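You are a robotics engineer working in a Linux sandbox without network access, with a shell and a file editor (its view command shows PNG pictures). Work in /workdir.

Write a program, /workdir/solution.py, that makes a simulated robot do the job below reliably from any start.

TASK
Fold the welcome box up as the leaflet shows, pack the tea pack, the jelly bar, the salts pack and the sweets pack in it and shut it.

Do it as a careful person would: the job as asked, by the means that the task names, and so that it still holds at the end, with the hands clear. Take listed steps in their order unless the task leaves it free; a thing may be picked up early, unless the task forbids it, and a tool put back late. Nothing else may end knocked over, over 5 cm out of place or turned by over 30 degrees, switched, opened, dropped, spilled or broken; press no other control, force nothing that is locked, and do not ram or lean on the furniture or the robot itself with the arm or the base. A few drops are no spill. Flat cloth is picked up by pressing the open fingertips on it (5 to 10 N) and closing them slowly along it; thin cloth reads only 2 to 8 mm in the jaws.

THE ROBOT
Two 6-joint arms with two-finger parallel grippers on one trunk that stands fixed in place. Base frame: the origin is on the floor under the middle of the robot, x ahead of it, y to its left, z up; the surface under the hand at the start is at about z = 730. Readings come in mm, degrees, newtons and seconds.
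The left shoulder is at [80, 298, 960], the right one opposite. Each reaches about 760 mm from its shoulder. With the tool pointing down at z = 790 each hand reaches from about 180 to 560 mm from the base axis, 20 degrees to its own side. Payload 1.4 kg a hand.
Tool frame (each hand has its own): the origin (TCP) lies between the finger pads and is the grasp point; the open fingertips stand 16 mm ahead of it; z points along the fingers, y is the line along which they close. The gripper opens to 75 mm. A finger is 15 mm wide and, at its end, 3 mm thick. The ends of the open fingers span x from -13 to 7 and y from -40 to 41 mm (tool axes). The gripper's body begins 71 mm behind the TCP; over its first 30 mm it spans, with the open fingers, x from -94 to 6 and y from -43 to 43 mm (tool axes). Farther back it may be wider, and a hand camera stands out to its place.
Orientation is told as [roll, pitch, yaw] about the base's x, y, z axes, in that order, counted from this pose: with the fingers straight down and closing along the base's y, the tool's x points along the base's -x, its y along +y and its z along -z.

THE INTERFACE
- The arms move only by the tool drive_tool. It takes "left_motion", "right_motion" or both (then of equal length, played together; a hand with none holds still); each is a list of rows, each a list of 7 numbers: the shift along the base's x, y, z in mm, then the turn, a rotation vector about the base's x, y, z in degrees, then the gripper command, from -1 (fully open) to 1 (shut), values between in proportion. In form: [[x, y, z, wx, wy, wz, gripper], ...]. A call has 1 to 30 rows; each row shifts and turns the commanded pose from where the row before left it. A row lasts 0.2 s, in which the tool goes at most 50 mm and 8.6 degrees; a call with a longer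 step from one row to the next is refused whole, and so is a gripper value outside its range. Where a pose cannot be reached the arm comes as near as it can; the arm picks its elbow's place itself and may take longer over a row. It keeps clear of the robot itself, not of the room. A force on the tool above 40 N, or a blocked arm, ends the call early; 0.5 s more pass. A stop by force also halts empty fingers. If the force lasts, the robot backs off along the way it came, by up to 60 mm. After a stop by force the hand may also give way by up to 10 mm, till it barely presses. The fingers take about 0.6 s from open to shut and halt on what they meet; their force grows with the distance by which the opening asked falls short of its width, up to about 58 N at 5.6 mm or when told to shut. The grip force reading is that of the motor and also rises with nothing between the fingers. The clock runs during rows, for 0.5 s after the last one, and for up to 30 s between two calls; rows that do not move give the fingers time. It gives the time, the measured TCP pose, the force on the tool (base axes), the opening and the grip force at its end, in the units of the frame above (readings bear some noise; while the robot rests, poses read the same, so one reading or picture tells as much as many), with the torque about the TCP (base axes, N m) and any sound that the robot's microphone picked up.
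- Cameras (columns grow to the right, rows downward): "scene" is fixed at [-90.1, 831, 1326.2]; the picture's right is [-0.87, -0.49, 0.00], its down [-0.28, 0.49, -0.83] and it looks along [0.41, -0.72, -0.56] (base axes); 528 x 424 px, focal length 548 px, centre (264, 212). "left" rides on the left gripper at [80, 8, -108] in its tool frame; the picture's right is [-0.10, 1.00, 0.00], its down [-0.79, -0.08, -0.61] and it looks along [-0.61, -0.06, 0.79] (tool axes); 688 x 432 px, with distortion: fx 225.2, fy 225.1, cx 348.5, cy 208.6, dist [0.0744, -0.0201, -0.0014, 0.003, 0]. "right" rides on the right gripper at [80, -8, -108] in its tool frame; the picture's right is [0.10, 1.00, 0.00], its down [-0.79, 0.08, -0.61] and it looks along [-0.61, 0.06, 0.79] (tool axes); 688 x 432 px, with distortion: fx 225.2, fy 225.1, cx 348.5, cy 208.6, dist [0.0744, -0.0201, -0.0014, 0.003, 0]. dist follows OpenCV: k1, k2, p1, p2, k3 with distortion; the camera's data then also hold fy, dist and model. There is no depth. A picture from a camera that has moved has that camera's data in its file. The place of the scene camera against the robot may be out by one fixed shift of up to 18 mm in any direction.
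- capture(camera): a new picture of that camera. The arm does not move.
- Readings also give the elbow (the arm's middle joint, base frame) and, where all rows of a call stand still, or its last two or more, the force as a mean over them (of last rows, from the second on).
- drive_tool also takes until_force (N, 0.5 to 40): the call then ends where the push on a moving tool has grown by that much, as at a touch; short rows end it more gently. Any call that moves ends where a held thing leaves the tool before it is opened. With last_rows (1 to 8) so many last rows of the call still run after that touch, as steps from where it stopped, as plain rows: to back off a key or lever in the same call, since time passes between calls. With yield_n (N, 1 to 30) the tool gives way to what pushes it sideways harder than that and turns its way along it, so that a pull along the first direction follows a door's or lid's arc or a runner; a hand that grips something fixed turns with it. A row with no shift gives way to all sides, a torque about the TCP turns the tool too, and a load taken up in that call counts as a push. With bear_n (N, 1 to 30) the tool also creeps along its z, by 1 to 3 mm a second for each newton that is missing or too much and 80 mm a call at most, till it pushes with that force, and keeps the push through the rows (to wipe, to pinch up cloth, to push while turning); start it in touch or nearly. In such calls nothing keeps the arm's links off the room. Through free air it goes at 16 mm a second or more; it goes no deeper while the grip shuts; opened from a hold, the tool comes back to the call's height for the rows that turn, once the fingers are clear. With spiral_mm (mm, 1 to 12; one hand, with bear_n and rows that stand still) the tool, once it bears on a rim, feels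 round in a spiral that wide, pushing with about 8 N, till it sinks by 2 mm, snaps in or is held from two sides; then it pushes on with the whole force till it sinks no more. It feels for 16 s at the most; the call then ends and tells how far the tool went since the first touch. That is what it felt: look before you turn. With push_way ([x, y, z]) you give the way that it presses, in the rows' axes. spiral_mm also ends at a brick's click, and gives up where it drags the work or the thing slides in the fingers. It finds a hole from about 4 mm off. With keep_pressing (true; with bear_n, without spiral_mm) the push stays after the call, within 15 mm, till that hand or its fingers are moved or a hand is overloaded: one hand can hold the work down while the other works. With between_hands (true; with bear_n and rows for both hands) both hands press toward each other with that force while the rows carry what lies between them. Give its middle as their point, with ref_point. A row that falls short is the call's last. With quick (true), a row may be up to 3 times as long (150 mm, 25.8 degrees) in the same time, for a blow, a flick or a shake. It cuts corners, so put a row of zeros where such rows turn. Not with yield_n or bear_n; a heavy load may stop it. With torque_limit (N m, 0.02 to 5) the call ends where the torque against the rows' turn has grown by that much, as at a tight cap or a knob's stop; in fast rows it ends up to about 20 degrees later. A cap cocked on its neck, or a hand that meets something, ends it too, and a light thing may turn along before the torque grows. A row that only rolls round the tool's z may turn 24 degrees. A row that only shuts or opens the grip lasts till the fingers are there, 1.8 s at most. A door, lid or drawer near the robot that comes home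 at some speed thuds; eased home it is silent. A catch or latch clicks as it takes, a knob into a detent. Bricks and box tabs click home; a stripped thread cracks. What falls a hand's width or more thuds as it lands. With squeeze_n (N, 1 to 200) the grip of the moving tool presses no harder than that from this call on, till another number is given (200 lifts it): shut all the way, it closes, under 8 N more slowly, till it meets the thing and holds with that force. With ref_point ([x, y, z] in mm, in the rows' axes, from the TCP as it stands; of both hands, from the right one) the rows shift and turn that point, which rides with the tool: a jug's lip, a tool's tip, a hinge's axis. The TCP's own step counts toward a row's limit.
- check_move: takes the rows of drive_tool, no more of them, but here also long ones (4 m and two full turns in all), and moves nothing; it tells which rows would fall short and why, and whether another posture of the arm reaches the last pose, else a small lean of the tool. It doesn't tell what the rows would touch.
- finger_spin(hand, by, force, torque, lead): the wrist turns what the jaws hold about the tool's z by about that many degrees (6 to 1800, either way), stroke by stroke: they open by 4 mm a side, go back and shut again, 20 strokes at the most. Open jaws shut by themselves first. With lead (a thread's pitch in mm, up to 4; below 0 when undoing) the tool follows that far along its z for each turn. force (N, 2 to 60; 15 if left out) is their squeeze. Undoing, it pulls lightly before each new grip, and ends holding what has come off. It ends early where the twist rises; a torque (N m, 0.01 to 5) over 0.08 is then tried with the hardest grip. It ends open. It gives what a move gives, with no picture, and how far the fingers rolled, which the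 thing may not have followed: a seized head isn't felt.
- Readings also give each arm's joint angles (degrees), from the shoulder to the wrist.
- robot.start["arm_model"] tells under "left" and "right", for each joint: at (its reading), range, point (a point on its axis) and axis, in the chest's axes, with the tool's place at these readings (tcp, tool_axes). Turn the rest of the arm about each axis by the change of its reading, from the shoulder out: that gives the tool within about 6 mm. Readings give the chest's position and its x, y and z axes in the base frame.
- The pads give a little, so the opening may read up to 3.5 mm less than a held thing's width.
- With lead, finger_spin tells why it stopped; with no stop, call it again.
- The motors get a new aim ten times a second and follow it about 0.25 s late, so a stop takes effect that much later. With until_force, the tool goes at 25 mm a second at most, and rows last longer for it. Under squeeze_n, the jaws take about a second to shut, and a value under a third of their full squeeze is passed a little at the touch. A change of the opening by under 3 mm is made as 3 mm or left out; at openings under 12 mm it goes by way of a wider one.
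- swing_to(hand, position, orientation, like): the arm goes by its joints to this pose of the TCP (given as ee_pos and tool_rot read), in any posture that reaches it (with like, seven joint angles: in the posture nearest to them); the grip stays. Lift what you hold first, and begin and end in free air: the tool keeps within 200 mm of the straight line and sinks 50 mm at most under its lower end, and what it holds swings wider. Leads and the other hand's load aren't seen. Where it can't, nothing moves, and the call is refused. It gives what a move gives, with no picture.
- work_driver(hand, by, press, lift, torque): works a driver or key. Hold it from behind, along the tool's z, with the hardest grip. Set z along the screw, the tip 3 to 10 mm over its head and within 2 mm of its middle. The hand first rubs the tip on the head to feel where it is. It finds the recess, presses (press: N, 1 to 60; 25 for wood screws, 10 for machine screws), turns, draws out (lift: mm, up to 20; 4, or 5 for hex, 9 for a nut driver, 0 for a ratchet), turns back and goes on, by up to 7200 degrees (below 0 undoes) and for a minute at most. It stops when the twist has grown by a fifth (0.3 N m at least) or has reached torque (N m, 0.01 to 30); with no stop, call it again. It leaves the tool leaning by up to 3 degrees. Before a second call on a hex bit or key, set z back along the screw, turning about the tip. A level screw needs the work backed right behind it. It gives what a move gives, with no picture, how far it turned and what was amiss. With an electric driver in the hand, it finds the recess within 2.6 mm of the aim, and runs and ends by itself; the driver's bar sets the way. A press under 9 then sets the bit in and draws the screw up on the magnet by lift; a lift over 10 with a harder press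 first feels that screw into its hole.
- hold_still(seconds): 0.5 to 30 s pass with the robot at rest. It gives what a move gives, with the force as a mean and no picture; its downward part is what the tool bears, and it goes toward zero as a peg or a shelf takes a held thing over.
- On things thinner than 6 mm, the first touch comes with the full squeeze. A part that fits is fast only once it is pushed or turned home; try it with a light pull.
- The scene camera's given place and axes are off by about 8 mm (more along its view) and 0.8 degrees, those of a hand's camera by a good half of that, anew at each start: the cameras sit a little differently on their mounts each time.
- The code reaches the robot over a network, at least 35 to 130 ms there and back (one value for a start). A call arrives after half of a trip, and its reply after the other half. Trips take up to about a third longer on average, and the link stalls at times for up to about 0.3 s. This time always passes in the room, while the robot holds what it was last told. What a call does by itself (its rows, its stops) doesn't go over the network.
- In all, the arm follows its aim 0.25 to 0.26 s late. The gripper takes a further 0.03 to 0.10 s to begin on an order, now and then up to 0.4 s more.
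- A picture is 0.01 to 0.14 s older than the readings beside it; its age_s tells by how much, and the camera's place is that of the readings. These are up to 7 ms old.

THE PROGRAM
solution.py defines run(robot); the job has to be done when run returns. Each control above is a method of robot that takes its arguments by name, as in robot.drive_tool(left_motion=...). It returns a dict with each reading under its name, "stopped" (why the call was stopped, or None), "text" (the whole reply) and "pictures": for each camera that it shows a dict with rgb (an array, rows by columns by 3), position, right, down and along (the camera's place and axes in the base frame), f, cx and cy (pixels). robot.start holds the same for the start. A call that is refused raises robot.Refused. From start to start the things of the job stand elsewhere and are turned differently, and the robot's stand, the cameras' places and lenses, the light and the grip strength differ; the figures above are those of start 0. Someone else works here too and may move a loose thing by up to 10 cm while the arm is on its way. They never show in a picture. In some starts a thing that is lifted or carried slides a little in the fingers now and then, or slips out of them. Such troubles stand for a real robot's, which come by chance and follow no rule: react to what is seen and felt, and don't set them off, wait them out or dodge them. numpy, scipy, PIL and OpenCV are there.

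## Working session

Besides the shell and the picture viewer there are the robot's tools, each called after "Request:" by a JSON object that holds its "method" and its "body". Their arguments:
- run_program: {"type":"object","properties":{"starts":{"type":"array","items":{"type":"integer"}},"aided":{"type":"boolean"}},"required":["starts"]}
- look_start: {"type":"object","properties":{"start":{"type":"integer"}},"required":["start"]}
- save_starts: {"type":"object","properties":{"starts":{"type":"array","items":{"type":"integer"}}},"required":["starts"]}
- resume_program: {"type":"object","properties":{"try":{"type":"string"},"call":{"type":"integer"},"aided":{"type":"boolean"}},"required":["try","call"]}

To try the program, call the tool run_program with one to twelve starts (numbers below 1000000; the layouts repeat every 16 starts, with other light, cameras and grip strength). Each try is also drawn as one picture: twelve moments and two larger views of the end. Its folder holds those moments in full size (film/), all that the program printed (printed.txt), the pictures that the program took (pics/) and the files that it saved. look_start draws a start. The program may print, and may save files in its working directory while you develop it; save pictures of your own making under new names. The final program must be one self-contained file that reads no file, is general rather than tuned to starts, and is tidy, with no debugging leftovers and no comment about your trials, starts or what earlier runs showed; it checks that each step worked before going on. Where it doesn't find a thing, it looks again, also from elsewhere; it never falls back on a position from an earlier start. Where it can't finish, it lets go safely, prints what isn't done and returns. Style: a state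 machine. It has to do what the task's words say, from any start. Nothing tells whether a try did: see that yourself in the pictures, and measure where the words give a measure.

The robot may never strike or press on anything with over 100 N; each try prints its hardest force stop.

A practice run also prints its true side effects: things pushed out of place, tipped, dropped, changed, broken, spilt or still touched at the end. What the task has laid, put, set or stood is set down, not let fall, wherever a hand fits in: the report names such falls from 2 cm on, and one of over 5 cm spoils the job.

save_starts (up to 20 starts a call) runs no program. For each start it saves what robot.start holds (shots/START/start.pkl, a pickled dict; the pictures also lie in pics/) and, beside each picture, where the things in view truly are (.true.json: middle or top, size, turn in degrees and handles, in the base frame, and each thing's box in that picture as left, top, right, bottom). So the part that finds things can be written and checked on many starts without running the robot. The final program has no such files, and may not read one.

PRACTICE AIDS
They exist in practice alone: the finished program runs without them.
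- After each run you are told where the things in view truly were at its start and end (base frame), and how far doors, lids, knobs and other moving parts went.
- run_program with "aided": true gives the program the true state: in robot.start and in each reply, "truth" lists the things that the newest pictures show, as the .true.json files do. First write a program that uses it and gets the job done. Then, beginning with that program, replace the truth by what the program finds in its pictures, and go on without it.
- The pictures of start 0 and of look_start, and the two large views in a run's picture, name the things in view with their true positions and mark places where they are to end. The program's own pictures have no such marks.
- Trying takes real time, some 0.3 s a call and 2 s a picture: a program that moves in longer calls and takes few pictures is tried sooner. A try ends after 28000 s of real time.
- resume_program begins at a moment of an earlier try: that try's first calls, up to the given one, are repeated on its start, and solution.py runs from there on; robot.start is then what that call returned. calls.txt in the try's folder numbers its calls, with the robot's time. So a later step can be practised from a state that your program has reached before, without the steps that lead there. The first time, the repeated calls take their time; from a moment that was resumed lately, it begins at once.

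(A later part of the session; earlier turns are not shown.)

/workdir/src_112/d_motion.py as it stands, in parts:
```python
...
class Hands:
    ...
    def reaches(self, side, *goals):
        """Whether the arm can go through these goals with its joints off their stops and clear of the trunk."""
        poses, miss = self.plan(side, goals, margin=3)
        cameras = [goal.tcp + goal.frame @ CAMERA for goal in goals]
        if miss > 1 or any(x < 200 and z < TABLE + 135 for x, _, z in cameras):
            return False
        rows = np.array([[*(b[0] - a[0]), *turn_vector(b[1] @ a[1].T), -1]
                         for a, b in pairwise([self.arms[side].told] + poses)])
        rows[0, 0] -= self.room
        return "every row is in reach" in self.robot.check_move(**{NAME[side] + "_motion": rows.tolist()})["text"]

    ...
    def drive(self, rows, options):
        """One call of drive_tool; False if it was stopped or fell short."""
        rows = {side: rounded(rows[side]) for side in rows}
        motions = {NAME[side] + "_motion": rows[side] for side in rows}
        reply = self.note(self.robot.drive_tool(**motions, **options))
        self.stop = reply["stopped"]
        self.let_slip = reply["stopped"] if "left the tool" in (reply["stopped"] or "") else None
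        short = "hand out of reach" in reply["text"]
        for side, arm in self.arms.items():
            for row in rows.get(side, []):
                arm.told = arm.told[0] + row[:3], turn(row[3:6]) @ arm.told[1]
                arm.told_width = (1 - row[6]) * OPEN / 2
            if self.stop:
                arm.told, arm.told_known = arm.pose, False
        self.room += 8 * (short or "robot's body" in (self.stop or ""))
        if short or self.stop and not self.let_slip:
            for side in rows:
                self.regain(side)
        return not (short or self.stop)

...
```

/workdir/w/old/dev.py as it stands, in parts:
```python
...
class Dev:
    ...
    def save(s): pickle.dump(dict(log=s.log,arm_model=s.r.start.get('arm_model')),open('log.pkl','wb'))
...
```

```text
truly, at the start (base frame, mm): welcome box middle [455.0, 49.0, 731.0], turned -90.0 degrees; tea pack middle [584.0, 331.0, 738.0], turned -26.0 degrees; welcome box inside top [459.0, 49.0, 732.0], turned -90.0 degrees; jelly bar middle [452.0, 388.0, 738.0], turned 179.0 degrees; salts pack middle [392.0, -210.0, 738.0], turned -132.0 degrees; sweets pack middle [604.0, -169.0, 738.0], turned -18.0 degrees; welcome box left front ear middle [372.0, 165.0, 731.0], turned to -0.0 degrees (shut 90.0, open 0.0); welcome box right front ear middle [372.0, -66.0, 731.0], turned to -0.0 degrees (shut 90.0, open 0.0); welcome box left wall top middle [455.0, 202.0, 731.0], turned to 0.0 degrees (shut 90.0, open 0.0); welcome box left outer wall middle [455.0, 171.0, 731.0], turned to -0.0 degrees (shut 90.0, open 0.0); welcome box left inner wall middle [455.0, 232.0, 731.0], turned to 0.0 degrees (shut 90.0, open 0.0); welcome box right wall top middle [455.0, -103.0, 731.0], turned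 to 0.0 degrees (shut 90.0, open 0.0); welcome box right inner wall middle [455.0, -134.0, 731.0], turned to 0.0 degrees (shut 90.0, open 0.0); welcome box right outer wall middle [455.0, -73.0, 731.0], turned to 0.0 degrees (shut 90.0, open 0.0); welcome box front wall middle [371.0, 50.0, 731.0], turned to 0.0 degrees (shut 90.0, open 0.0); welcome box left back ear middle [538.0, 165.0, 731.0], turned to 0.0 degrees (shut 90.0, open 0.0)
truly, at the end (base frame, mm): welcome box right outer wall middle [374.0, -84.0, 760.0], turned to 89.5 degrees (shut 90.0, open 0.0); welcome box left outer wall middle [371.0, 103.0, 760.0], turned to 89.5 degrees (shut 90.0, open 0.0); welcome box right wall top middle [374.0, -82.0, 788.0], turned to 89.4 degrees (shut 90.0, open 0.0); welcome box left wall top middle [371.0, 100.0, 788.0], turned to 88.8 degrees (shut 90.0, open 0.0); welcome box right inner wall middle [374.0, -79.0, 760.0], turned to 90.2 degrees (shut 90.0, open 0.0); welcome box left inner wall middle [371.0, 98.0, 760.0], turned to 90.9 degrees (shut 90.0, open 0.0); welcome box front wall middle [316.0, 8.0, 759.0], turned to 89.2 degrees (shut 90.0, open 0.0); welcome box lid middle [373.0, 9.0, 786.0], turned to 90.9 degrees (shut 90.0, open 0.0)
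truly, parts that move: welcome box left front ear turns from 90 (shut) to 0 (open) degrees: -0 at the start, -1.1 to 149 on the way, 89.5 at the end; welcome box right front ear turns from 90 (shut) to 0 (open) degrees: -0 at the start, -5.4 to 143.2 on the way, 89.5 at the end; welcome box left wall top turns from 90 (shut) to 0 (open) degrees: 0 at the start, -0.2 to 101.4 on the way, 88.8 at the end; welcome box left outer wall turns from 90 (shut) to 0 (open) degrees: -0 at the start, -0 to 90.5 on the way, 89.5 at the end; welcome box left inner wall turns from 90 (shut) to 0 (open) degrees: 0 at the start, 0 to 107.9 on the way, 90.9 at the end; welcome box right wall top turns from 90 (shut) to 0 (open) degrees: 0 at the start, -1.4 to 100.7 on the way, 89.4 at the end; welcome box right inner wall turns from 90 (shut) to 0 (open) degrees: 0 at the start, -1.2 to 107.8 on the way, 90.2 at the end; welcome box right outer wall turns from 90 (shut) to 0 (open) degrees: 0 at the start, -4 to 90.5 on the way, 89.5 at the end

start 169: the program ran to its end; ended at 867 s after 569 calls; force stops 0; side effects: none; picture: runs/112_start169/film.png
truly, at the start (base frame, mm): welcome box middle [414.0, -52.0, 731.0], turned -158.0 degrees; tea pack middle [493.0, 212.0, 738.0], turned -30.0 degrees; welcome box inside top [416.0, -56.0, 732.0], turned -158.0 degrees; jelly bar middle [542.0, 336.0, 738.0], turned -168.0 degrees; salts pack middle [564.0, -346.0, 738.0], turned -145.0 degrees; sweets pack middle [313.0, -341.0, 738.0], turned -123.0 degrees; welcome box right back ear middle [339.0, -173.0, 731.0], turned to 0.0 degrees (shut 90.0, open 0.0); welcome box right wall top middle [273.0, -110.0, 731.0], turned to -0.0 degrees (shut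 90.0, open 0.0); welcome box right outer wall middle [302.0, -99.0, 731.0], turned to -0.0 degrees (shut 90.0, open 0.0); welcome box right inner wall middle [245.0, -122.0, 731.0], turned to -0.0 degrees (shut 90.0, open 0.0); welcome box right lid wing middle [381.0, -250.0, 731.0], turned to 0.0 degrees (shut 90.0, open 0.0); welcome box right front ear middle [276.0, -20.0, 731.0], turned to -0.0 degrees (shut 90.0, open 0.0); welcome box back wall middle [447.0, -130.0, 731.0], turned to -0.0 degrees (shut 90.0, open 0.0); welcome box lid middle [478.0, -207.0, 731.0], turned to -0.0 degrees (shut 90.0, open 0.0); welcome box front wall middle [382.0, 26.0, 731.0], turned to 0.0 degrees (shut 90.0, open 0.0); welcome box tuck flap middle [509.0, -282.0, 731.0], turned to -0.0 degrees (shut 90.0, open 0.0)
truly, at the end (base frame, mm): welcome box right outer wall middle [368.0, -84.0, 760.0], turned to 89.5 degrees (shut 90.0, open 0.0); welcome box right wall top middle [368.0, -81.0, 788.0], turned to 88.8 degrees (shut 90.0, open 0.0); welcome box left outer wall middle [367.0, 103.0, 760.0], turned to 89.5 degrees (shut 90.0, open 0.0); welcome box left wall top middle [367.0, 101.0, 788.0], turned to 87.4 degrees (shut 90.0, open 0.0); welcome box right inner wall middle [368.0, -79.0, 760.0], turned to 90.7 degrees (shut 90.0, open 0.0); welcome box left inner wall middle [367.0, 98.0, 760.0], turned to 92.1 degrees (shut 90.0, open 0.0); welcome box tuck flap middle [313.0, 10.0, 758.0], turned to 88.6 degrees (shut 90.0, open 0.0); welcome box front wall middle [311.0, 10.0, 759.0], turned to 89.3 degrees (shut 90.0, open 0.0); welcome box lid middle [368.0, 10.0, 786.0], turned to 91.0 degrees (shut 90.0, open 0.0)
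truly, parts that move: welcome box right back ear turns from 90 (shut) to 0 (open) degrees: 0 at the start, -4.1 to 146.7 on the way, 89.5 at the end; welcome box right wall top turns from 90 (shut) to 0 (open) degrees: -0 at the start, -0.3 to 101.2 on the way, 88.8 at the end; welcome box right outer wall turns from 90 (shut) to 0 (open) degrees: -0 at the start, -0.9 to 90.5 on the way, 89.5 at the end; welcome box right inner wall turns from 90 (shut) to 0 (open) degrees: -0 at the start, -0 to 108.1 on the way, 90.7 at the end; welcome box right lid wing turns from 90 (shut) to 0 (open) degrees: 0 at the start, -38.6 to 165.3 on the way, 92.9 at the end; welcome box right front ear turns from 90 (shut) to 0 (open) degrees: -0 at the start, -5.4 to 143.4 on the way, 89.5 at the end; welcome box back wall turns from 90 (shut) to 0 (open) degrees: -0 at the start, -0.1 to 142.1 on the way, 91.2 at the end; welcome box lid turns from 90 (shut) to 0 (open) degrees: -0 at the start, -6.2 to 91 on the way, 91 at the end

start 171: the program ran to its end; ended at 826 s after 499 calls; force stops 0; side effects: none; picture: runs/112_start171/film.png
truly, at the start (base frame, mm): welcome box middle [307.0, 12.0, 731.0], turned -52.0 degrees; tea pack middle [409.0, 315.0, 738.0], turned 85.0 degrees; welcome box inside top [310.0, 15.0, 732.0], turned -52.0 degrees; jelly bar middle [214.0, 287.0, 738.0], turned 91.0 degrees; salts pack middle [597.0, -240.0, 738.0], turned -79.0 degrees; sweets pack middle [209.0, -246.0, 738.0], turned -14.0 degrees; welcome box left lid wing middle [375.0, 201.0, 731.0], turned to 0.0 degrees (shut 90.0, open 0.0); welcome box left back ear middle [301.0, 154.0, 731.0], turned to 0.0 degrees (shut 90.0, open 0.0); welcome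 box lid middle [439.0, 116.0, 731.0], turned to -0.0 degrees (shut 90.0, open 0.0); welcome box back wall middle [374.0, 65.0, 731.0], turned to -0.0 degrees (shut 90.0, open 0.0); welcome box tuck flap middle [502.0, 166.0, 731.0], turned to -0.0 degrees (shut 90.0, open 0.0); welcome box left outer wall middle [232.0, 108.0, 731.0], turned to -0.0 degrees (shut 90.0, open 0.0); welcome box left wall top middle [213.0, 132.0, 731.0], turned to 0.0 degrees (shut 90.0, open 0.0); welcome box front wall middle [241.0, -40.0, 731.0], turned to 0.0 degrees (shut 90.0, open 0.0); welcome box right front ear middle [314.0, -130.0, 731.0], turned to -0.0 degrees (shut 90.0, open 0.0); welcome box left inner wall middle [194.0, 156.0, 731.0], turned to 0.0 degrees (shut 90.0, open 0.0)
truly, at the end (base frame, mm): welcome box right outer wall middle [352.0, -100.0, 760.0], turned to 89.5 degrees (shut 90.0, open 0.0); welcome box right wall top middle [352.0, -98.0, 788.0], turned to 90.3 degrees (shut 90.0, open 0.0); welcome box left outer wall middle [376.0, 85.0, 760.0], turned to 89.5 degrees (shut 90.0, open 0.0); welcome box left wall top middle [376.0, 83.0, 788.0], turned to 90.4 degrees (shut 90.0, open 0.0); welcome box right inner wall middle [353.0, -96.0, 760.0], turned to 89.3 degrees (shut 90.0, open 0.0); welcome box left inner wall middle [376.0, 80.0, 760.0], turned to 89.3 degrees (shut 90.0, open 0.0); welcome box left lid wing middle [374.0, 75.0, 765.0], turned to 94.9 degrees (shut 90.0, open 0.0); welcome box front wall middle [308.0, 0.0, 759.0], turned to 89.2 degrees (shut 90.0, open 0.0); welcome box lid middle [364.0, -8.0, 786.0], turned to 90.9 degrees (shut 90.0, open 0.0); welcome box leaflet middle [740.0, 85.0, 863.0], turned -84.0 degrees
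truly, parts that move: welcome box left lid wing turns from 90 (shut) to 0 (open) degrees: 0 at the start, -0.7 to 166.4 on the way, 94.9 at the end; welcome box left back ear turns from 90 (shut) to 0 (open) degrees: 0 at the start, -5.6 to 143.7 on the way, 89.5 at the end; welcome box lid turns from 90 (shut) to 0 (open) degrees: -0 at the start, -5.2 to 90.9 on the way, 90.9 at the end; welcome box back wall turns from 90 (shut) to 0 (open) degrees: -0 at the start, -0 to 142.6 on the way, 91.2 at the end; welcome box tuck flap turns from 90 (shut) to 0 (open) degrees: -0 at the start, -0 to 128.2 on the way, 88.6 at the end; welcome box left outer wall turns from 90 (shut) to 0 (open) degrees: -0 at the start, -0 to 90.5 on the way, 89.5 at the end; welcome box left wall top turns from 90 (shut) to 0 (open) degrees: 0 at the start, -0.2 to 102.1 on the way, 90.4 at the end; welcome box front wall turns from 90 (shut) to 0 (open) degrees: 0 at the start, -0.2 to 143.4 on the way, 89.2 at the end

start 172: the program ran to its end; ended at 1313 s after 891 calls; force stops 0; side effects: none; picture: runs/112_start172/film.png
truly, at the start (base frame, mm): welcome box middle [392.0, 101.0, 731.0], turned -127.0 degrees; tea pack middle [502.0, 504.0, 738.0], turned 171.0 degrees; welcome box inside top [395.0, 99.0, 732.0], turned -127.0 degrees; jelly bar middle [500.0, 404.0, 738.0], turned -171.0 degrees; salts pack middle [632.0, -216.0, 738.0], turned 1.0 degrees; sweets pack middle [429.0, -171.0, 738.0], turned 3.0 degrees; welcome box right inner wall middle [282.0, -45.0, 731.0], turned to 0.0 degrees (shut 90.0, open 0.0); welcome box right wall top middle [300.0, -21.0, 731.0], turned to 0.0 degrees (shut 90.0, open 0.0); welcome box right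 outer wall middle [318.0, 4.0, 731.0], turned to -0.0 degrees (shut 90.0, open 0.0); welcome box right front ear middle [256.0, 58.0, 731.0], turned to -0.0 degrees (shut 90.0, open 0.0); welcome box right back ear middle [389.0, -41.0, 731.0], turned to 0.0 degrees (shut 90.0, open 0.0); welcome box front wall middle [324.0, 152.0, 731.0], turned to 0.0 degrees (shut 90.0, open 0.0); welcome box back wall middle [459.0, 51.0, 731.0], turned to -0.0 degrees (shut 90.0, open 0.0); welcome box right lid wing middle [464.0, -85.0, 731.0], turned to 0.0 degrees (shut 90.0, open 0.0); welcome box lid middle [526.0, 1.0, 731.0], turned to -0.0 degrees (shut 90.0, open 0.0); welcome box left front ear middle [394.0, 243.0, 731.0], turned to -0.0 degrees (shut 90.0, open 0.0)
truly, at the end (base frame, mm): welcome box left outer wall middle [388.0, 86.0, 760.0], turned to 89.5 degrees (shut 90.0, open 0.0); welcome box left wall top middle [388.0, 84.0, 788.0], turned to 87.4 degrees (shut 90.0, open 0.0); welcome box right outer wall middle [387.0, -101.0, 760.0], turned to 89.5 degrees (shut 90.0, open 0.0); welcome box right wall top middle [387.0, -98.0, 788.0], turned to 88.9 degrees (shut 90.0, open 0.0); welcome box left inner wall middle [388.0, 81.0, 760.0], turned to 91.8 degrees (shut 90.0, open 0.0); welcome box right inner wall middle [387.0, -96.0, 760.0], turned to 90.5 degrees (shut 90.0, open 0.0); welcome box left lid wing middle [387.0, 76.0, 765.0], turned to 95.5 degrees (shut 90.0, open 0.0); welcome box front wall middle [331.0, -7.0, 759.0], turned to 89.3 degrees (shut 90.0, open 0.0); welcome box lid middle [387.0, -7.0, 786.0], turned to 91.0 degrees (shut 90.0, open 0.0)
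truly, parts that move: welcome box right inner wall turns from 90 (shut) to 0 (open) degrees: 0 at the start, -0.2 to 105.3 on the way, 90.5 at the end; welcome box right wall top turns from 90 (shut) to 0 (open) degrees: 0 at the start, -0.5 to 130.6 on the way, 88.9 at the end; welcome box right outer wall turns from 90 (shut) to 0 (open) degrees: -0 at the start, -1.7 to 90.7 on the way, 89.5 at the end; welcome box right front ear turns from 90 (shut) to 0 (open) degrees: -0 at the start, -5.8 to 146.1 on the way, 89.5 at the end; welcome box right back ear turns from 90 (shut) to 0 (open) degrees: 0 at the start, -3.6 to 144.6 on the way, 89.5 at the end; welcome box front wall turns from 90 (shut) to 0 (open) degrees: 0 at the start, 0 to 143.2 on the way, 89.3 at the end; welcome box back wall turns from 90 (shut) to 0 (open) degrees: -0 at the start, -0 to 142.2 on the way, 91.1 at the end; welcome box right lid wing turns from 90 (shut) to 0 (open) degrees: 0 at the start, -36.5 to 165.3 on the way, 93.7 at the end

start 173: the program ran to its end; ended at 919 s after 542 calls; force stops 2, the hardest at 40 N; side effects: none; picture: runs/112_start173/film.png
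truly, at the start (base frame, mm): welcome box middle [361.0, -5.0, 731.0], turned -91.0 degrees; tea pack middle [442.0, 287.0, 738.0], turned -10.0 degrees; welcome box inside top [365.0, -6.0, 732.0], turned -91.0 degrees; jelly bar middle [342.0, 247.0, 738.0], turned -78.0 degrees; salts pack middle [350.0, -344.0, 738.0], turned 119.0 degrees; sweets pack middle [513.0, -325.0, 738.0], turned 50.0 degrees; welcome box right outer wall middle [359.0, -127.0, 731.0], turned to -0.0 degrees (shut 90.0, open 0.0); welcome box right wall top middle [358.0, -158.0, 731.0], turned to 0.0 degrees (shut 90.0, open 0.0); welcome box left wall top middle [363.0, 147.0, 731.0], turned to 0.0 degrees (shut 90.0, open 0.0); welcome box left inner wall middle [364.0, 178.0, 731.0], turned to 0.0 degrees (shut 90.0, open 0.0); welcome box left outer wall middle [363.0, 116.0, 731.0], turned to -0.0 degrees (shut 90.0, open 0.0); welcome box right inner wall middle [358.0, -189.0, 731.0], turned to 0.0 degrees (shut 90.0, open 0.0); welcome box right back ear middle [442.0, -122.0, 731.0], turned to 0.0 degrees (shut 90.0, open 0.0); welcome box right front ear middle [276.0, -120.0, 731.0], turned to -0.0 degrees (shut 90.0, open 0.0); welcome box left back ear middle [446.0, 109.0, 731.0], turned to 0.0 degrees (shut 90.0, open 0.0); welcome box left front ear middle [280.0, 111.0, 731.0], turned to -0.0 degrees (shut 90.0, open 0.0)
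truly, at the end (base frame, mm): welcome box right outer wall middle [356.0, -96.0, 760.0], turned to 89.5 degrees (shut 90.0, open 0.0); welcome box right wall top middle [357.0, -93.0, 788.0], turned to 88.4 degrees (shut 90.0, open 0.0); welcome box left outer wall middle [378.0, 90.0, 760.0], turned to 89.5 degrees (shut 90.0, open 0.0); welcome box left wall top middle [378.0, 88.0, 788.0], turned to 89.0 degrees (shut 90.0, open 0.0); welcome box right inner wall middle [357.0, -91.0, 760.0], turned to 91.2 degrees (shut 90.0, open 0.0); welcome box left inner wall middle [378.0, 85.0, 760.0], turned to 90.7 degrees (shut 90.0, open 0.0); welcome box left lid wing middle [376.0, 80.0, 765.0], turned to 94.4 degrees (shut 90.0, open 0.0); welcome box tuck flap middle [313.0, 4.0, 758.0], turned to 88.6 degrees (shut 90.0, open 0.0); welcome box front wall middle [311.0, 4.0, 759.0], turned to 89.2 degrees (shut 90.0, open 0.0); welcome box lid middle [367.0, -3.0, 786.0], turned to 91.0 degrees (shut 90.0, open 0.0)
truly, parts that move: welcome box right outer wall turns from 90 (shut) to 0 (open) degrees: -0 at the start, -0.5 to 90.5 on the way, 89.5 at the end; welcome box right wall top turns from 90 (shut) to 0 (open) degrees: 0 at the start, -0.1 to 100.9 on the way, 88.4 at the end; welcome box left wall top turns from 90 (shut) to 0 (open) degrees: 0 at the start, -0.1 to 101.2 on the way, 89 at the end; welcome box left inner wall turns from 90 (shut) to 0 (open) degrees: 0 at the start, 0 to 109.4 on the way, 90.7 at the end; welcome box left outer wall turns from 90 (shut) to 0 (open) degrees: -0 at the start, -0.1 to 90.5 on the way, 89.5 at the end; welcome box right inner wall turns from 90 (shut) to 0 (open) degrees: 0 at the start, 0 to 103.6 on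 the way, 91.2 at the end; welcome box right back ear turns from 90 (shut) to 0 (open) degrees: 0 at the start, -3.2 to 142.6 on the way, 89.5 at the end; welcome box right front ear turns from 90 (shut) to 0 (open) degrees: -0 at the start, -7.1 to 145.2 on the way, 89.5 at the end
While folding up the front wall: stopped in row 2 (left hand): the force on the tool passed its limit at 40 N (the readings are from after the stop); the commanded pose is now the measured one
While folding up the front wall: stopped in row 17 (left hand): the force on the tool passed its limit at 40 N (the readings are from after the stop); the commanded pose is now the measured one

start 175: the program ran to its end; ended at 845 s after 548 calls; force stops 0; side effects: none; picture: runs/112_start175/film.png
truly, at the start (base frame, mm): welcome box middle [327.0, 84.0, 731.0], turned -125.0 degrees; tea pack middle [600.0, 433.0, 738.0], turned 2.0 degrees; welcome box inside top [331.0, 81.0, 732.0], turned -125.0 degrees; jelly bar middle [504.0, 325.0, 738.0], turned -139.0 degrees; salts pack middle [520.0, -114.0, 740.0], turned 156.0 degrees; sweets pack middle [305.0, -142.0, 738.0], turned -80.0 degrees; welcome box right back ear middle [330.0, -59.0, 731.0], turned to 0.0 degrees (shut 90.0, open 0.0); welcome box right outer wall middle [258.0, -17.0, 731.0], turned to 0.0 degrees (shut 90.0, open 0.0); welcome box right wall top middle [240.0, -42.0, 731.0], turned to -0.0 degrees (shut 90.0, open 0.0); welcome box right lid wing middle [406.0, -100.0, 731.0], turned to 0.0 degrees (shut 90.0, open 0.0); welcome box right inner wall middle [223.0, -67.0, 731.0], turned to -0.0 degrees (shut 90.0, open 0.0); welcome box back wall middle [397.0, 35.0, 731.0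], turned to -0.0 degrees (shut 90.0, open 0.0); welcome box lid middle [465.0, -12.0, 731.0], turned to 0.0 degrees (shut 90.0, open 0.0); welcome box right front ear middle [194.0, 36.0, 731.0], turned to 0.0 degrees (shut 90.0, open 0.0); welcome box front wall middle [258.0, 131.0, 731.0], turned to 0.0 degrees (shut 90.0, open 0.0); welcome box tuck flap middle [531.0, -58.0, 731.0], turned to -0.0 degrees (shut 90.0, open 0.0)
truly, at the end (base frame, mm): welcome box left outer wall middle [369.0, 84.0, 760.0], turned to 89.5 degrees (shut 90.0, open 0.0); welcome box left wall top middle [369.0, 81.0, 788.0], turned to 90.1 degrees (shut 90.0, open 0.0); welcome box right outer wall middle [338.0, -101.0, 760.0], turned to 89.5 degrees (shut 90.0, open 0.0); welcome box right wall top middle [338.0, -98.0, 788.0], turned to 88.4 degrees (shut 90.0, open 0.0); welcome box left inner wall middle [368.0, 79.0, 760.0], turned to 89.6 degrees (shut 90.0, open 0.0); welcome box right inner wall middle [339.0, -96.0, 760.0], turned to 91.2 degrees (shut 90.0, open 0.0); welcome box front wall middle [298.0, 1.0, 759.0], turned to 89.2 degrees (shut 90.0, open 0.0); welcome box lid middle [353.0, -9.0, 786.0], turned to 90.9 degrees (shut 90.0, open 0.0); welcome box leaflet middle [770.0, 111.0, 863.0], turned -102.0 degrees
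truly, parts that move: welcome box right back ear turns from 90 (shut) to 0 (open) degrees: 0 at the start, -3.4 to 143.5 on the way, 89.5 at the end; welcome box right outer wall turns from 90 (shut) to 0 (open) degrees: 0 at the start, -2 to 90.5 on the way, 89.5 at the end; welcome box right wall top turns from 90 (shut) to 0 (open) degrees: -0 at the start, -0.3 to 100.9 on the way, 88.4 at the end; welcome box right lid wing turns from 90 (shut) to 0 (open) degrees: 0 at the start, -31.9 to 167.6 on the way, 95.2 at the end; welcome box right inner wall turns from 90 (shut) to 0 (open) degrees: -0 at the start, -0.1 to 108.7 on the way, 91.2 at the end; welcome box back wall turns from 90 (shut) to 0 (open) degrees: -0 at the start, -0 to 142.3 on the way, 91.2 at the end; welcome box lid turns from 90 (shut) to 0 (open) degrees: 0 at the start, -5.8 to 90.9 on the way, 90.9 at the end; welcome box right front ear turns from 90 (shut) to 0 (open) degrees: 0 at the start, -6.7 to 146.7 on the way, 89.5 at the end
While folding up the back wall: a pose was out of reach
```

```bash
cd /workdir; grep -E "^!!|While|EXC|Gave" runs/111_start139/out.txt | cut -c1-200; cat w/inside.py | head -40; cat src/g_walls.py src/f_hold.py
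```

```text
While clearing the packs from around the blank: a finger has come down on a pack
import glob,sys,json,cv2,numpy as np,re
run=sys.argv[1]; ims=[]
for d in sorted(glob.glob(f'/workdir/runs/{run}_*')):
    fs=sorted(glob.glob(d+'/pics/*right*.png'),key=lambda s:int(re.search(r'/(\d+)_[^/]*$',s)[1])); best=None
    for f in fs[len(fs)//2:]:
        im=cv2.imread(f); hsv=cv2.cvtColor(im[:200,250:560].astype(np.float32)/255,cv2.COLOR_BGR2HSV); h,s,v=np.moveaxis(hsv,-1,0)
        y=np.sum((h>43)&(h<66)&(s>.45)&(v>.25)); m=np.sum((h>295)&(h<352)&(s>.25)&(v>.1))
        if best is None or min(y,m)>best[0]: best=(min(y,m),f,im)
    im=best[2][:200,220:580].copy(); im=np.clip(255*(im/255)**.7,0,255).astype(np.uint8)
    cv2.putText(im,d.split('start')[1],(4,190),0,.7,(0,255,255),2); ims.append(im)
ims+=[0*ims[0]]*(-len(ims)%4)
cv2.imwrite('/workdir/w/t.png',np.vstack([np.hstack(ims[i:i+4]) for i in range(0,len(ims),4)]))


# ----------------------------------------------------------------------------- front wall, back wall and ears

WALL_NAME = {FRONT: "front", BACK: "back"}
EAR_NAME = {FRONT: "front ear", BACK: "back ear"}


def at_edge(hands, side, edge, width, inward, z, pitch, lean, push=0, press=0, yaw=0, anchor=TIP):
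    """The outer finger at the edge of a flat panel, pushing inward and pressing down."""
    point = vec(edge[0] + TIP[0] - anchor[0], edge[1] - inward, z)
    return hands.at(side, point, attitude(yaw, pitch, 0, lean), width, 1, (0, -push, -press), anchor)


def pry_up(hands, side, edge, width, push):
    """Lift a cut edge off the table with the heel of a finger, then slip the finger's tip under it.

    The edge slides off the heel if it is lifted far, so heights count from where the table is felt; that is returned.
    """
    def heel(inward, z, pitch=-6, push=0, press=0, yaw=-10):
        return at_edge(hands, side, edge, width, inward, floor + z, pitch, 5, push, press, yaw, HEEL)

    floor = 0
    hands.move({side: heel(-40, 95, 5)})
    for touch, spare in ((3, 1), (7, 0.5), (7, -1)):
        hands.move({side: heel(-10, 30)})
        hands.look(side)
        hands.move({side: [heel(-10, 0), heel(-9, 0, press=touch)]}, speed=TOUCH_SPEED)
        floor = np.clip(hands.point(side)[2] + spare, -10, 4)
        hands.move({side: heel(1, 0, -6, push, 2)}, speed=60, rest=1)
        hands.press_on(side, -Y, 0.5)
        floor = np.clip(hands.point(side)[2] + spare, -10, 4)
        hands.move({side: heel(1, 0, -6, push, 0.5)})
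        hands.move({side: [heel(0, 2, -6, push), heel(0, 6, 10, push), heel(0, 7.5, 25, push)]}, speed=60)
        if hands.point(side)[1] > edge[1] - 18:
            tip = at_edge(hands, side, edge, width, 0, floor, 25, 8, push, 1.5, 4)
            hands.move({side: [heel(0, 7.5, 25, push, yaw=4), tip]}, speed=60)
        if hands.point(side)[1] > edge[1] - 20:
            return floor
        hands.move({side: hands.here(side).shifted(25 * Z)})
    raise Interrupted("the finger doesn't catch the edge")


def wall_axes(end, angle):
    """Directions up a wall and away from its inner face."""
    return vec(end * cosd(angle), 0, sind(angle)), vec(-end * sind(angle), 0, cosd(angle))


def on_ear(hands, side, end, wall, ear, slant, width=0, sense=1, back=0, press=0, lift=0, finger=0, spot=(30, 17)):
    """The fingers on either face of an ear, slanting from its tip toward its wall's top."""
    up, inward = wall_axes(end, wall)
    along = Y * cosd(ear) + inward * sind(ear)
    z, x = -(cosd(slant) * along + sind(slant) * up), sense * (sind(slant) * along - cosd(slant) * up)
    point = vec(BASE_X * end, 90.5, CARD / 2) + spot[0] * up + spot[1] * along - back * z
    return hands.at(side, point, np.array([x, np.cross(z, x), z]).T, width, finger, lift * inward - press * Z, MID)


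def lift_by_ear(hands, side, end, slant):
    """Pinch the ear of a flat wall and lift that wall to 42 degrees, while the other hand holds the base."""
    hold_down(hands, -side, *(((-30, 35), 15, -4, 10, 1.4) if end == BACK else ((-25, 35), 17, 0, 10)))
    edge, first_slant = (67 if end == BACK else -91, 140.5), 0 if end == BACK else 25
    floor = min(pry_up(hands, side, edge, 60, 5), 0)
    keys = (3, 1, 15, 30, 3, 0.5), (15, 3, 5 + first_slant / 3, 57, 2), (27, 4, first_slant, 57, 1)
    hands.move({side: [at_edge(hands, side, edge, 60, inward, floor + z, *more) for inward, z, *more in keys]},
               speed=70)

    def pose(wall, width, **more):
        return on_ear(hands, side, end, wall, 33, np.interp(wall, (0, 42), (first_slant, slant)), width, end, **more)

    hands.move({side: [pose(0, width, finger=end) for width in (45, 30, 15, 4)]}, speed=25, rest=1)
    hands.move({side: [pose(wall, 4, lift=0.5 + wall / 13) for wall in (10, 20, 30, 42)]}, speed=60, rest=2)
    hands.move({side: [pose(42, 0, lift=3.5), pose(42, 0)]}, speed=60)
    let_go(hands, -side)
    hands.move({-side: parked(hands, -side).shifted(-side * 45 * Y)})


def pinch_ear(hands, side, end, wall, ear):
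    """Pinch the ear of a wall that is part way up."""
    hands.move({side: on_ear(hands, side, end, wall, ear, 44, 50, back=70)})
    hands.look(side)
    hands.move({side: on_ear(hands, side, end, wall, ear, 44, 50)}, speed=80)
    hands.move({side: [on_ear(hands, side, end, wall, ear, 44, width) for width in (30, 15, 0)]}, rest=1)


def bend_over(hands, side, end, wall, ear, bend_place, rest_place):
    """Bend a wall by its pinched ear as far as it goes, so that it springs back to about upright."""
    def pose(wall, ear=-3, **more):
        return on_ear(hands, side, end, wall, ear, 44, **more)

    hands.belief.unbent.pop(WALL_NAME[end], None)
    for share in carry(hands, bend_place, 3):
        hands.move({side: pose(wall + (100 - wall) * share, np.interp(share, (0, 0.7), (ear, -4)), press=1.5 * share)},
                   speed=80, spin=30)
    hands.move({side: [pose(angle, press=np.interp(angle, (90, 150), (1, 3))) for angle in (113, 126, 139, 152)]},
               speed=80, spin=30)
    hands.wait(4 if end == BACK else 20)
    hands.move({side: [pose(angle) for angle in (135, 117, 100)]}, spin=35)
    hands.move({side: [pose(100 - 18 * share) for share in carry(hands, rest_place, 2)]}, speed=80, spin=30)
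    hands.move({side: [pose(82, width=30), pose(82, width=30, back=60)]})
    hands.belief.expect(WALL_NAME[end], 80, 7)


def tip_up_front(hands, side):
    """Bend the flat front wall far enough for its ear to be pinched the other way round."""
    def pose(wall, **more):
        return on_ear(hands, side, FRONT, wall, 33, 37, sense=FRONT, **more)

    lift_by_ear(hands, side, FRONT, 37)
    hands.move({side: [pose(42 + 44 * share, press=1.5 * share) for share in carry(hands, vec(385, 0, 0), 3)]},
               speed=70, spin=30)
    hands.wait(3)
    hands.move({side: [pose(86 - 38 * share) for share in carry(hands, vec(408, 0, 0), 3)]}, spin=30)
    hands.move({side: [pose(48, width=30), pose(48, width=30, back=50)]})
    hands.belief.expect("front", 50, 7)
    hands.belief.expect(("front ear", side), 15, 7)


def fold_ear(hands, side, end, top=146):
    """Sweep an ear inward with the shut fingers, well past square."""
    up, inward = wall_axes(end, hands.belief.angle(WALL_NAME[end]))

    def pose(ear, push=0, above=0, radius=38):
        along, ahead = Y * cosd(ear) + inward * sind(ear), inward * cosd(ear) - Y * sind(ear)
        point = vec(BASE_X * end, 90.5, CARD / 2 + above) + 27 * up + radius * along
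        if end == BACK:
            frame = attitude(0, np.interp(ear, (0, 90), (28, 34)), 0, np.interp(ear, (20, 140), (46, 18)))
            return hands.at(side, point - (3 + 4 * abs(cosd(ear))) * ahead, frame, 0, 0, push * ahead, MID)
        frame = attitude(-90, np.interp(ear, (45, 100), (45, 40)), np.interp(ear, (0, 140), (-10, 14)))
        return hands.at(side, point - 4 * ahead, frame, 0, 0, push * ahead, HEEL)

    hands.belief.unbent.pop((EAR_NAME[end], side), None)
    hands.move({side: pose(-15, 0, 45, 95)})
    hands.move({side: [pose(-20, 0, 8, 70), pose(-25, 0, 4)]}, speed=80)
    hands.move({side: [pose(ear, 0.3 + ear / 75) for ear in np.linspace(0, top, 9)]}, speed=70)
    hands.press_on(side, inward * cosd(top) - Y * sind(top))
    hands.wait(6)
    away = pose(66, 0, 35, 55).shifted(35 * side * turn(hands.belief.place[3] * Z)[:, 1])
    hands.move({side: [pose(ear) for ear in (119, 93, 66)] + [away]}, speed=100)
    hands.belief.expect((EAR_NAME[end], side), 81, 7)


# ----------------------------------------------------------------------------- holding and dragging the carton

HOME = vec(364, 0, 0)
BASE_SPOTS = both_halves([(-10, 46)])
SIDE_SPOTS = both_halves([(-10, 185), (10, 180), (-10, 170)])
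FLAT_SPOTS = SIDE_SPOTS + both_halves([(0, 120), (-85, 105), (-88, 45), (0, 70), (85, 110), (170, 60), (245, 40)])


def parked(hands, side, width=60):
    return hands.at(side, (-35, 240, 130), attitude(0, 5), width)


def beside(hands, side, width=0):
    return hands.at(side, (-28, 185, 135), attitude(-80, 12), width)


def park(hands, *sides):
    """Go clear of the carton; in free air, an arm comes to rest about where it was told to."""
    hands.move({side: parked(hands, side) for side in sides})
    for side in sides:
        arm = hands.arms[side]
        arm.told = 0.8 * arm.told[0] + 0.2 * arm.pose[0], arm.told[1]
        if not arm.told_known:
            hands.renew(side)


def hold_down(hands, side, spot=(-15, 28), force=15, ahead=0, out=8, drift=0):
    """Press on the base with the shut fingers."""
    def pose(z, push=(0, 0, 0)):
        return hands.at(side, (*spot, z), attitude(-90, 25, ahead, out), 0, push=push)

    hands.move({side: [beside(hands, side), pose(110)]})
    hands.look(side)
    hands.move({side: pose(20)}, speed=130)
    hands.move({side: pose(-8)}, speed=TOUCH_SPEED)
    hands.move({side: pose(CARD, (0, drift, -force))}, speed=130)


def let_go(hands, side):
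    goal = hands.goal[side]
    hands.move({side: [goal.shifted(), goal.shifted(105 * Z)]}, speed=120)
    hands.move({side: [beside(hands, side, 40), parked(hands, side)]})


def carry(hands, target, steps):
    """Move the believed carton step by step to target = (x, y, yaw), yielding the share of the way."""
    start = hands.belief.place[[0, 1, 3]]
    for share in np.arange(1, steps + 1) / steps:
        hands.belief.place[[0, 1, 3]] = start + (target - start) * share
        yield share


def slide(hands, target, spots, force=8):
    """Press on two of these spots of the carton, as far apart as can be, and slide it toward target = (x, y, yaw)."""
    belief, start = hands.belief, hands.belief.place[[0, 1, 3]]
    twist = wrap(target[2] - start[2])
    twist = 0 if abs(twist) > 40 and np.linalg.norm(target[:2] - start[:2]) > 45 else np.clip(twist, -50, 50)
    end = vec(*target[:2], start[2] + twist)
    middle = (start + end) / 2

    def pose(side, place, z, hold):
        spot, yaw, pitch = hold
        frame = attitude(side * yaw + (place[2] - middle[2]) / 2, pitch, 0, side * (18 if spot in BASE_SPOTS else 8))
        return Goal(vec(*place[:2], TABLE + z) + turn(place[2] * Z) @ vec(*spot, 0), frame, 0)

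    def pressing(side, hold):
        return pose(side, start, 1, hold).shifted(push=-force * Z)

    def dragging(side, place, hold):
        way = pose(side, end, 1, hold).point - pose(side, start, 1, hold).point
        return pose(side, place, 1, hold).shifted(push=force * (0.45 * way / max(np.linalg.norm(way), 5) - Z))

    def choose(side):
        outward = {spot: side * (turn(middle[2] * Z) @ vec(*spot, 0))[1] for spot in spots}
        for spot in sorted((spot for spot in spots if outward[spot] > 25), key=outward.get, reverse=True):
            for hold in ((spot, *way) for way in ((0, 22), (0, 8), (-15, 38), (-80, 20))):
                down = [pose(side, start, z, hold) for z in (110, 65, 25, -12)]
                along = [dragging(side, place, hold) for place in (middle, end)]
                if hands.reaches(side, *down, pressing(side, hold), *along):
                    return hold
        raise Trouble("the carton is out of reach")

    holds = {side: choose(side) for side in SIDES}
    hands.move({side: pose(side, start, 110, holds[side]) for side in SIDES})
    for side in SIDES:
        hands.look(side)
    start = belief.place[[0, 1, 3]]
    hands.move({side: pose(side, start, 22, holds[side]) for side in SIDES})
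    hands.move({side: [pose(side, start, -12, holds[side]), pressing(side, holds[side])] for side in SIDES},
               speed=(TOUCH_SPEED, 80))
    first_miss, paths = {side: hands.miss(side) for side in SIDES}, {side: [] for side in SIDES}
    for _ in carry(hands, end, 3):
        for side in SIDES:
            paths[side].append(dragging(side, belief.place[[0, 1, 3]], holds[side]))
    hands.move(paths, speed=80, rest=1)
    lag = {side: (first_miss[side] - hands.miss(side)) * (1, 1, 0) for side in SIDES}
    ends = {side: paths[side][-1].shifted(1.5 * lag[side], push=paths[side][-1].push) for side in SIDES}
    hands.move({side: ends[side] if hands.reaches(side, ends[side]) else paths[side][-1] for side in SIDES},
               speed=80, rest=1)
    hands.move({side: [hands.here(side).shifted(), hands.here(side).shifted(110 * Z)] for side in SIDES}, speed=140)
    hands.room = TRUNK_ROOM


def shove(hands, target, force):
    """Take the carton between both hands, by its locked side walls, and slide it to target = (x, y, yaw)."""
    def pose(side, off=0, z=28, push=0):
        return hands.at(side, (-8, BASE_Y + 1 + off, z), attitude(-90, 45), 0, 0, -push * Y, HEEL)

    hands.move({side: [beside(hands, side), pose(side, 70, 70)] for side in SIDES})
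    for side in SIDES:
        hands.look(side)
    hands.move({side: [pose(side, 20), pose(side), pose(side, push=force)] for side in SIDES}, speed=80)
    steps = [{side: pose(side, push=force) for side in SIDES} for _ in carry(hands, target, 3)]
    hands.move({side: [step[side] for step in steps] for side in SIDES}, speed=70, spin=20, rest=1)
    hands.move({side: [pose(side), pose(side, 70, 50)] for side in SIDES}, speed=100)
```

```bash
cd /workdir && python3 w/inside.py 112
```

```text
(no output)
```

View /workdir/w/t.png

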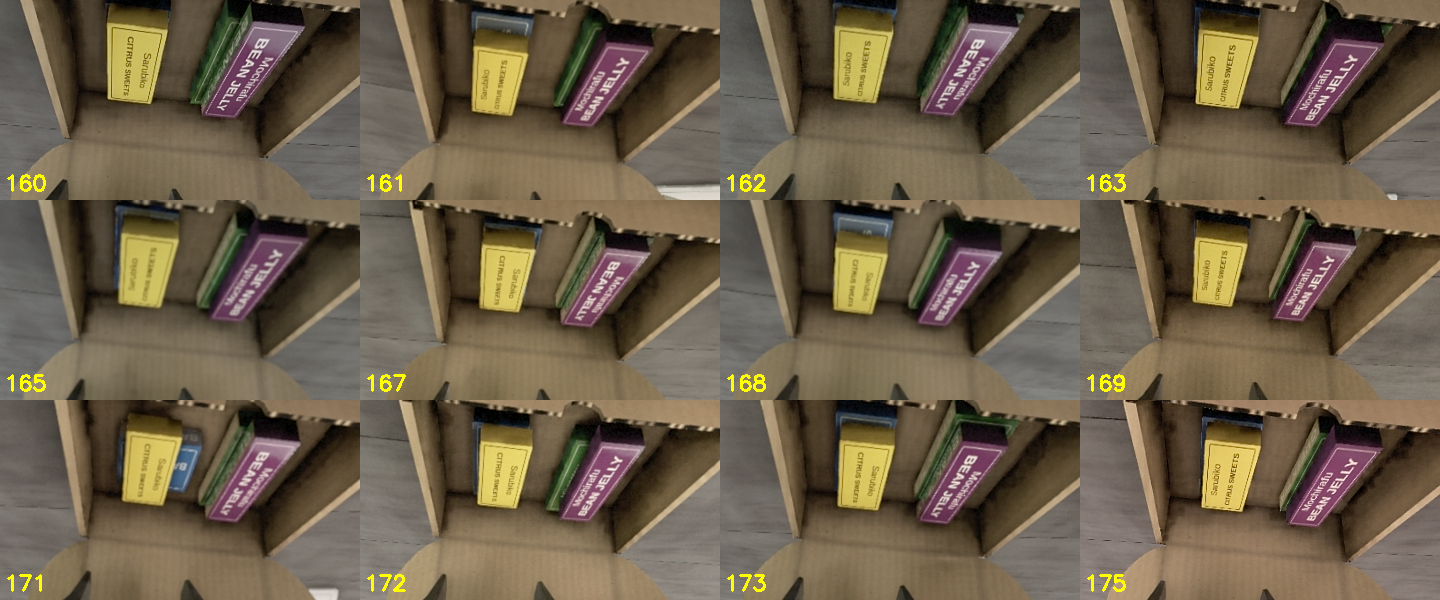

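```bash
cd /workdir && for s in 162 165 173; do echo "== $s"; grep -n -B14 swing_to runs/112_start$s/calls.txt | cut -d' ' -f1,2,4 | sed 's/^[0-9]*[-:]//; s/drive_tool/d/; s/capture/C/; s/check_move/k/' | tr '\n' ';' ; echo; done; grep -l "front wall: stopped" runs/10[39]_*/printed.txt; grep -l "While folding up the front wall: stopped" runs/1*/out.txt
```

```text
== 162
125 158.9 d;126 159.0 C;127 160.6 d;128 162.0 d;129 162.7 d;130 164.3 d;131 165.4 d;132 167.8 d;133 172.4 d;134 174.0 d;135 175.3 d;136 177.5 d;137 178.8 d;138 180.7 d;139 181.5 swing_to;140 182.4 d;141 184.6 d;142 185.7 d;143 187.5 d;144 190.4 d;145 190.5 C;146 190.5 C;147 198.2 d;148 198.9 swing_to;
== 165
102 136.0 d;103 137.3 d;104 139.1 d;105 142.1 d;106 142.2 C;107 142.3 C;108 147.3 d;109 147.4 k;110 147.4 k;111 149.0 d;112 149.1 C;113 149.3 C;114 150.6 d;115 152.2 d;116 153.0 swing_to;117 154.6 d;118 155.3 swing_to;
== 173
107 158.5 d;108 158.7 C;109 160.4 d;110 161.9 d;111 162.7 d;112 164.3 d;113 165.6 d;114 168.0 d;115 172.3 d;116 173.8 d;117 175.7 d;118 177.7 d;119 178.5 d;120 180.5 d;121 181.4 swing_to;122 182.4 d;123 184.7 d;124 186.0 d;125 187.8 d;126 190.9 d;127 191.1 C;128 191.2 C;129 199.2 d;130 200.1 swing_to;-;133 205.5 d;134 206.9 d;135 208.5 d;136 209.9 d;137 210.9 d;138 211.1 C;139 212.8 d;140 214.2 d;141 215.1 d;142 216.8 d;143 218.0 d;144 220.5 d;145 224.9 d;146 227.0 d;147 227.8 swing_to;148 228.9 d;149 231.1 d;150 232.2 d;151 234.7 d;152 237.7 d;153 237.8 C;154 238.0 C;155 246.4 d;156 247.2 swing_to;-;173 275.3 d;174 277.6 d;175 279.3 d;176 281.7 d;177 285.4 d;178 286.4 d;179 288.9 d;180 292.5 hold_still;181 294.7 d;182 296.8 d;183 299.1 d;184 299.2 C;185 299.4 C;186 303.2 d;187 304.0 swing_to;188 304.9 swing_to;
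runs/103_start120/printed.txt
runs/105_start118/out.txt
runs/105_start137/out.txt
```

```bash
cd /workdir && for r in 105_start118 105_start137; do echo "== $r"; grep -B16 "While folding up the front wall: stopped" runs/$r/out.txt | cut -c1-200; done; grep -h "^!!" runs/10[4-8]_*/out.txt | grep -i force | cut -c1-140
```

```text
== 105_start118
  183 hold_down:33 l(-23 36 22) e(1 1 2) F(-1 1 1) B(387 -3 0)19 BW=72 
  184 hold_down:34 l(-21 32 1) e(4 -1 9) F(-1 2 3) B(390 -5 0)19 BW=72 
  185 hold_down:35 l(-24 36 -2) e(1 1 -4) F(1 -3 14) B(390 -5 0)19 BW=72 
  186 pry_up:24 r(-75 181 96) e(1 0 1) F(1 0 0) w59.8 B(390 -5 0)19 BW=72 
  187 pry_up:26 r(-78 150 31) e(-2 0 1) F(-1 -1 -1) w59.8 B(390 -5 0)19 BW=72 
  188 pry_up:27 look r d (2 1 1) err (-3 2 1) 
  189 pry_up:28 r(-75 149 -1) e(1 1 -1) F(0 0 3) w59.8 B(390 -5 0)19 BW=72 
  190 pry_up:30 r(-76 136 0) e(-1 4 -1) F(2 -4 1) w60.2 B(389 -5 0)19 BW=72 
  191 pry_up:33 r(-77 136 0) e(-2 3 -1) F(0 -4 0) w60.2 B(389 -5 0)19 BW=72 
  192 pry_up:34 r(-76 136 7) e(-2 5 -1) F(1 -4 -1) w60.2 B(389 -5 0)19 BW=72 RFE=10 
  193 pry_up:37 r(-91 135 1) e(-2 5 0) F(2 -3 0) w60.2 B(389 -5 0)19 BW=72 RFE=11 
  194 lift_by_ear:64 r(-89 117 3) e(3 -3 -1) F(0 -2 -1) w60.2 B(389 -5 0)19 BW=72 RFE=20 
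  195 lift_by_ear:70 r(-82 114 14) e(7 -7 4) F(0 -6 2) w4.2 B(389 -5 0)19 BW=72 RFE=27 
  196 lift_by_ear:71 r(-65 111 29) e(8 -3 2) F(-2 0 -4) w5.1 B(389 -5 0)19 BW=72 FW=28 RFE=40 
  199 lift_by_ear:72 r(-65 112 28) e(9 -5 0) F(-1 0 1) w1.0 B(389 -5 0)18 BW=72 FW=37 RFE=36 
!! 199 lift_by_ear:72 stopped in row 3 (left hand): the force on the tool passed its limit a (0 -1 0) (-1 0 1) 
While folding up the front wall: stopped in row 3 (left hand): the force on the tool passed its limit at 40 N (the readings are from after the stop); the commanded pose is now the measured one
== 105_start137
  125 bend_over:92 r(63 105 27) e(-4 1 -3) F(-1 0 0) w1.1 B(359 14 2)18/2 BW=56 LID=-5 RBE=23 RLW=-7 
  126 bend_over:92 r(61 105 30) e(-1 3 0) F(-4 -1 1) w1.1 B(356 -10 5)38/4 BW=75 FW=3 LID=-5 RBE=21 RLW=-8 
  127 bend_over:92 r(48 99 35) e(-6 6 4) F(-1 0 2) w1.1 B(359 -4 10)41/4 BW=96 LID=-6 RBE=20 RLW=-9 
  128 bend_over:94 r(24 97 19) e(-9 8 3) F(-2 -3 9) w1.3 B(373 37 10)18/7 BW=142 RBE=-4 RLW=-38 
  130 bend_over:97 r(55 104 33) e(2 5 3) F(-1 0 1) w1.1 B(390 31 7)18/3 BW=101 RBE=-4 RLW=-39 
  131 bend_over:98 r(65 103 31) e(3 5 1) F(3 0 -2) w1.1 B(376 9 6)32/3 BW=81 RBE=11 RLW=-24 
  132 bend_over:99 r(78 147 62) e(8 5 -10) F(-4 1 0) w30.1 B(377 8 0)33 BW=77 RBE=11 RLW=-20 
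  133 inspect:64 l(-31 241 131) e(3 2 1) F(0 0 0) w59.8 | r(-35 238 124) e(-1 2 -6) F(-2 -1 0) w60.1 B(377 8 0)33 RBE=11 
= 134 review 0.59  err (9 -9 -2) BW~77/nan RBE~12/11 RLW~-20/nan
  136 park:20 l(-31 240 131) e(3 2 1) F(1 -1 0) w59.8 | r(-34 239 129) e(1 1 -1) F(-2 0 1) w60.1 B(377 8 0)33 RBE=11 RLW=-20 
# BACK_WALL 104-136 t=167 B(377 8 0)33 RBE=11 RLW=-20
  139 slide:83 l(12 179 112) e(2 0 2) F(-1 -1 1) | r(-7 184 108) e(2 2 -2) F(2 0 -1) B(377 8 0)33 RBE=11 RLW=-20 
  140 slide:85 look l d (0 0 -1) err (8 -9 -2) 
  141 slide:85 look r d (0 -1 0) err (7 -9 -2) 
  146 slide:87 l(14 178 57) e(5 1 35) F(0 -1 0) | r(-11 183 51) e(-2 1 29) F(0 -1 -1) B(377 8 0)33 RBE=11 
!! 146 slide:87 stopped in row 3 (left hand): the force on the tool passed its limit a (0 -1 0) (0 -1 -1) 
While folding up the front wall: stopped in row 3 (left hand): the force on the tool passed its limit at 40 N (the readings are from after the stop); the commanded pose is now the measured one
!! 107 lift_by_ear:71 stopped in row 5 (left hand): the force on the tool passed its limit a (1 0 0) (1 0 0) 
!! 199 lift_by_ear:72 stopped in row 3 (left hand): the force on the tool passed its limit a (0 -1 0) (-1 0 1) 
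!! 331 stroke_down:201 stopped in row 1 (left hand): the force on the tool passed its limit a (-1 1 -1) (-1 0 0) 
!! 146 slide:87 stopped in row 3 (left hand): the force on the tool passed its limit a (0 -1 0) (0 -1 -1) 
```

```bash
cd /workdir && cmp solution.py runs/112_start172/solution.py && echo "solution.py is the tested version"; grep -nE "#" solution.py | grep -v "^[0-9]*:# ----" | cut -c1-170; grep -nE "\bopen\(|imread|imwrite|np\.load|pickle|truth|print\(" solution.py | cut -c1-150; python3 - <<'E'
from PIL import Image, ImageDraw
import glob
ds=sorted(glob.glob('/workdir/runs/112_start*'))
W,H=440,353
M=Image.new('RGB',(W*4,H*3))
for i,d in enumerate(ds):
    f=sorted(glob.glob(d+'/film/*.png'))[-1]
    im=Image.open(f).convert('RGB').resize((W,H))
    ImageDraw.Draw(im).text((4,4),d[-3:]+' '+f.split('/')[-1],fill=(255,0,0))
    M.paste(im,((i%4)*W,(i//4)*H))
M.save('/workdir/w/t1.png')
E
```

```text
solution.py is the tested version
65:STRAIGHTEST = 36    # with the elbow straighter than this, its reading can't be trusted
67:TIP, MID, HEEL = vec(6.5, 0, 14.5), vec(-1, 0, 14.5), vec(-8.5, 0, 14.5)    # across the end of a finger
366:# Card springs back: till these folds have been bent right over, they can't stand beyond these angles.
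382:    # -- the carton
415:    # -- the arms
468:    # -- measuring
658:TRUNK_ROOM = 10     # kept spare toward the trunk; it grows whenever a pose proves out of reach
1485:STOW_PITCH = 33     # with less, the hand's body meets the lid
1486:NEAREST_GRIP = 245  # nearer to the trunk than this, the open hand has no room to turn
1850:    # -- looking
1918:    # -- going wrong
1967:    # -- the states
1835:            print(f"Gave up: {trouble}. Not done:", "; ".join(state.value for state in left))
1841:            print(f"While {self.state.value}: {reason}")
```

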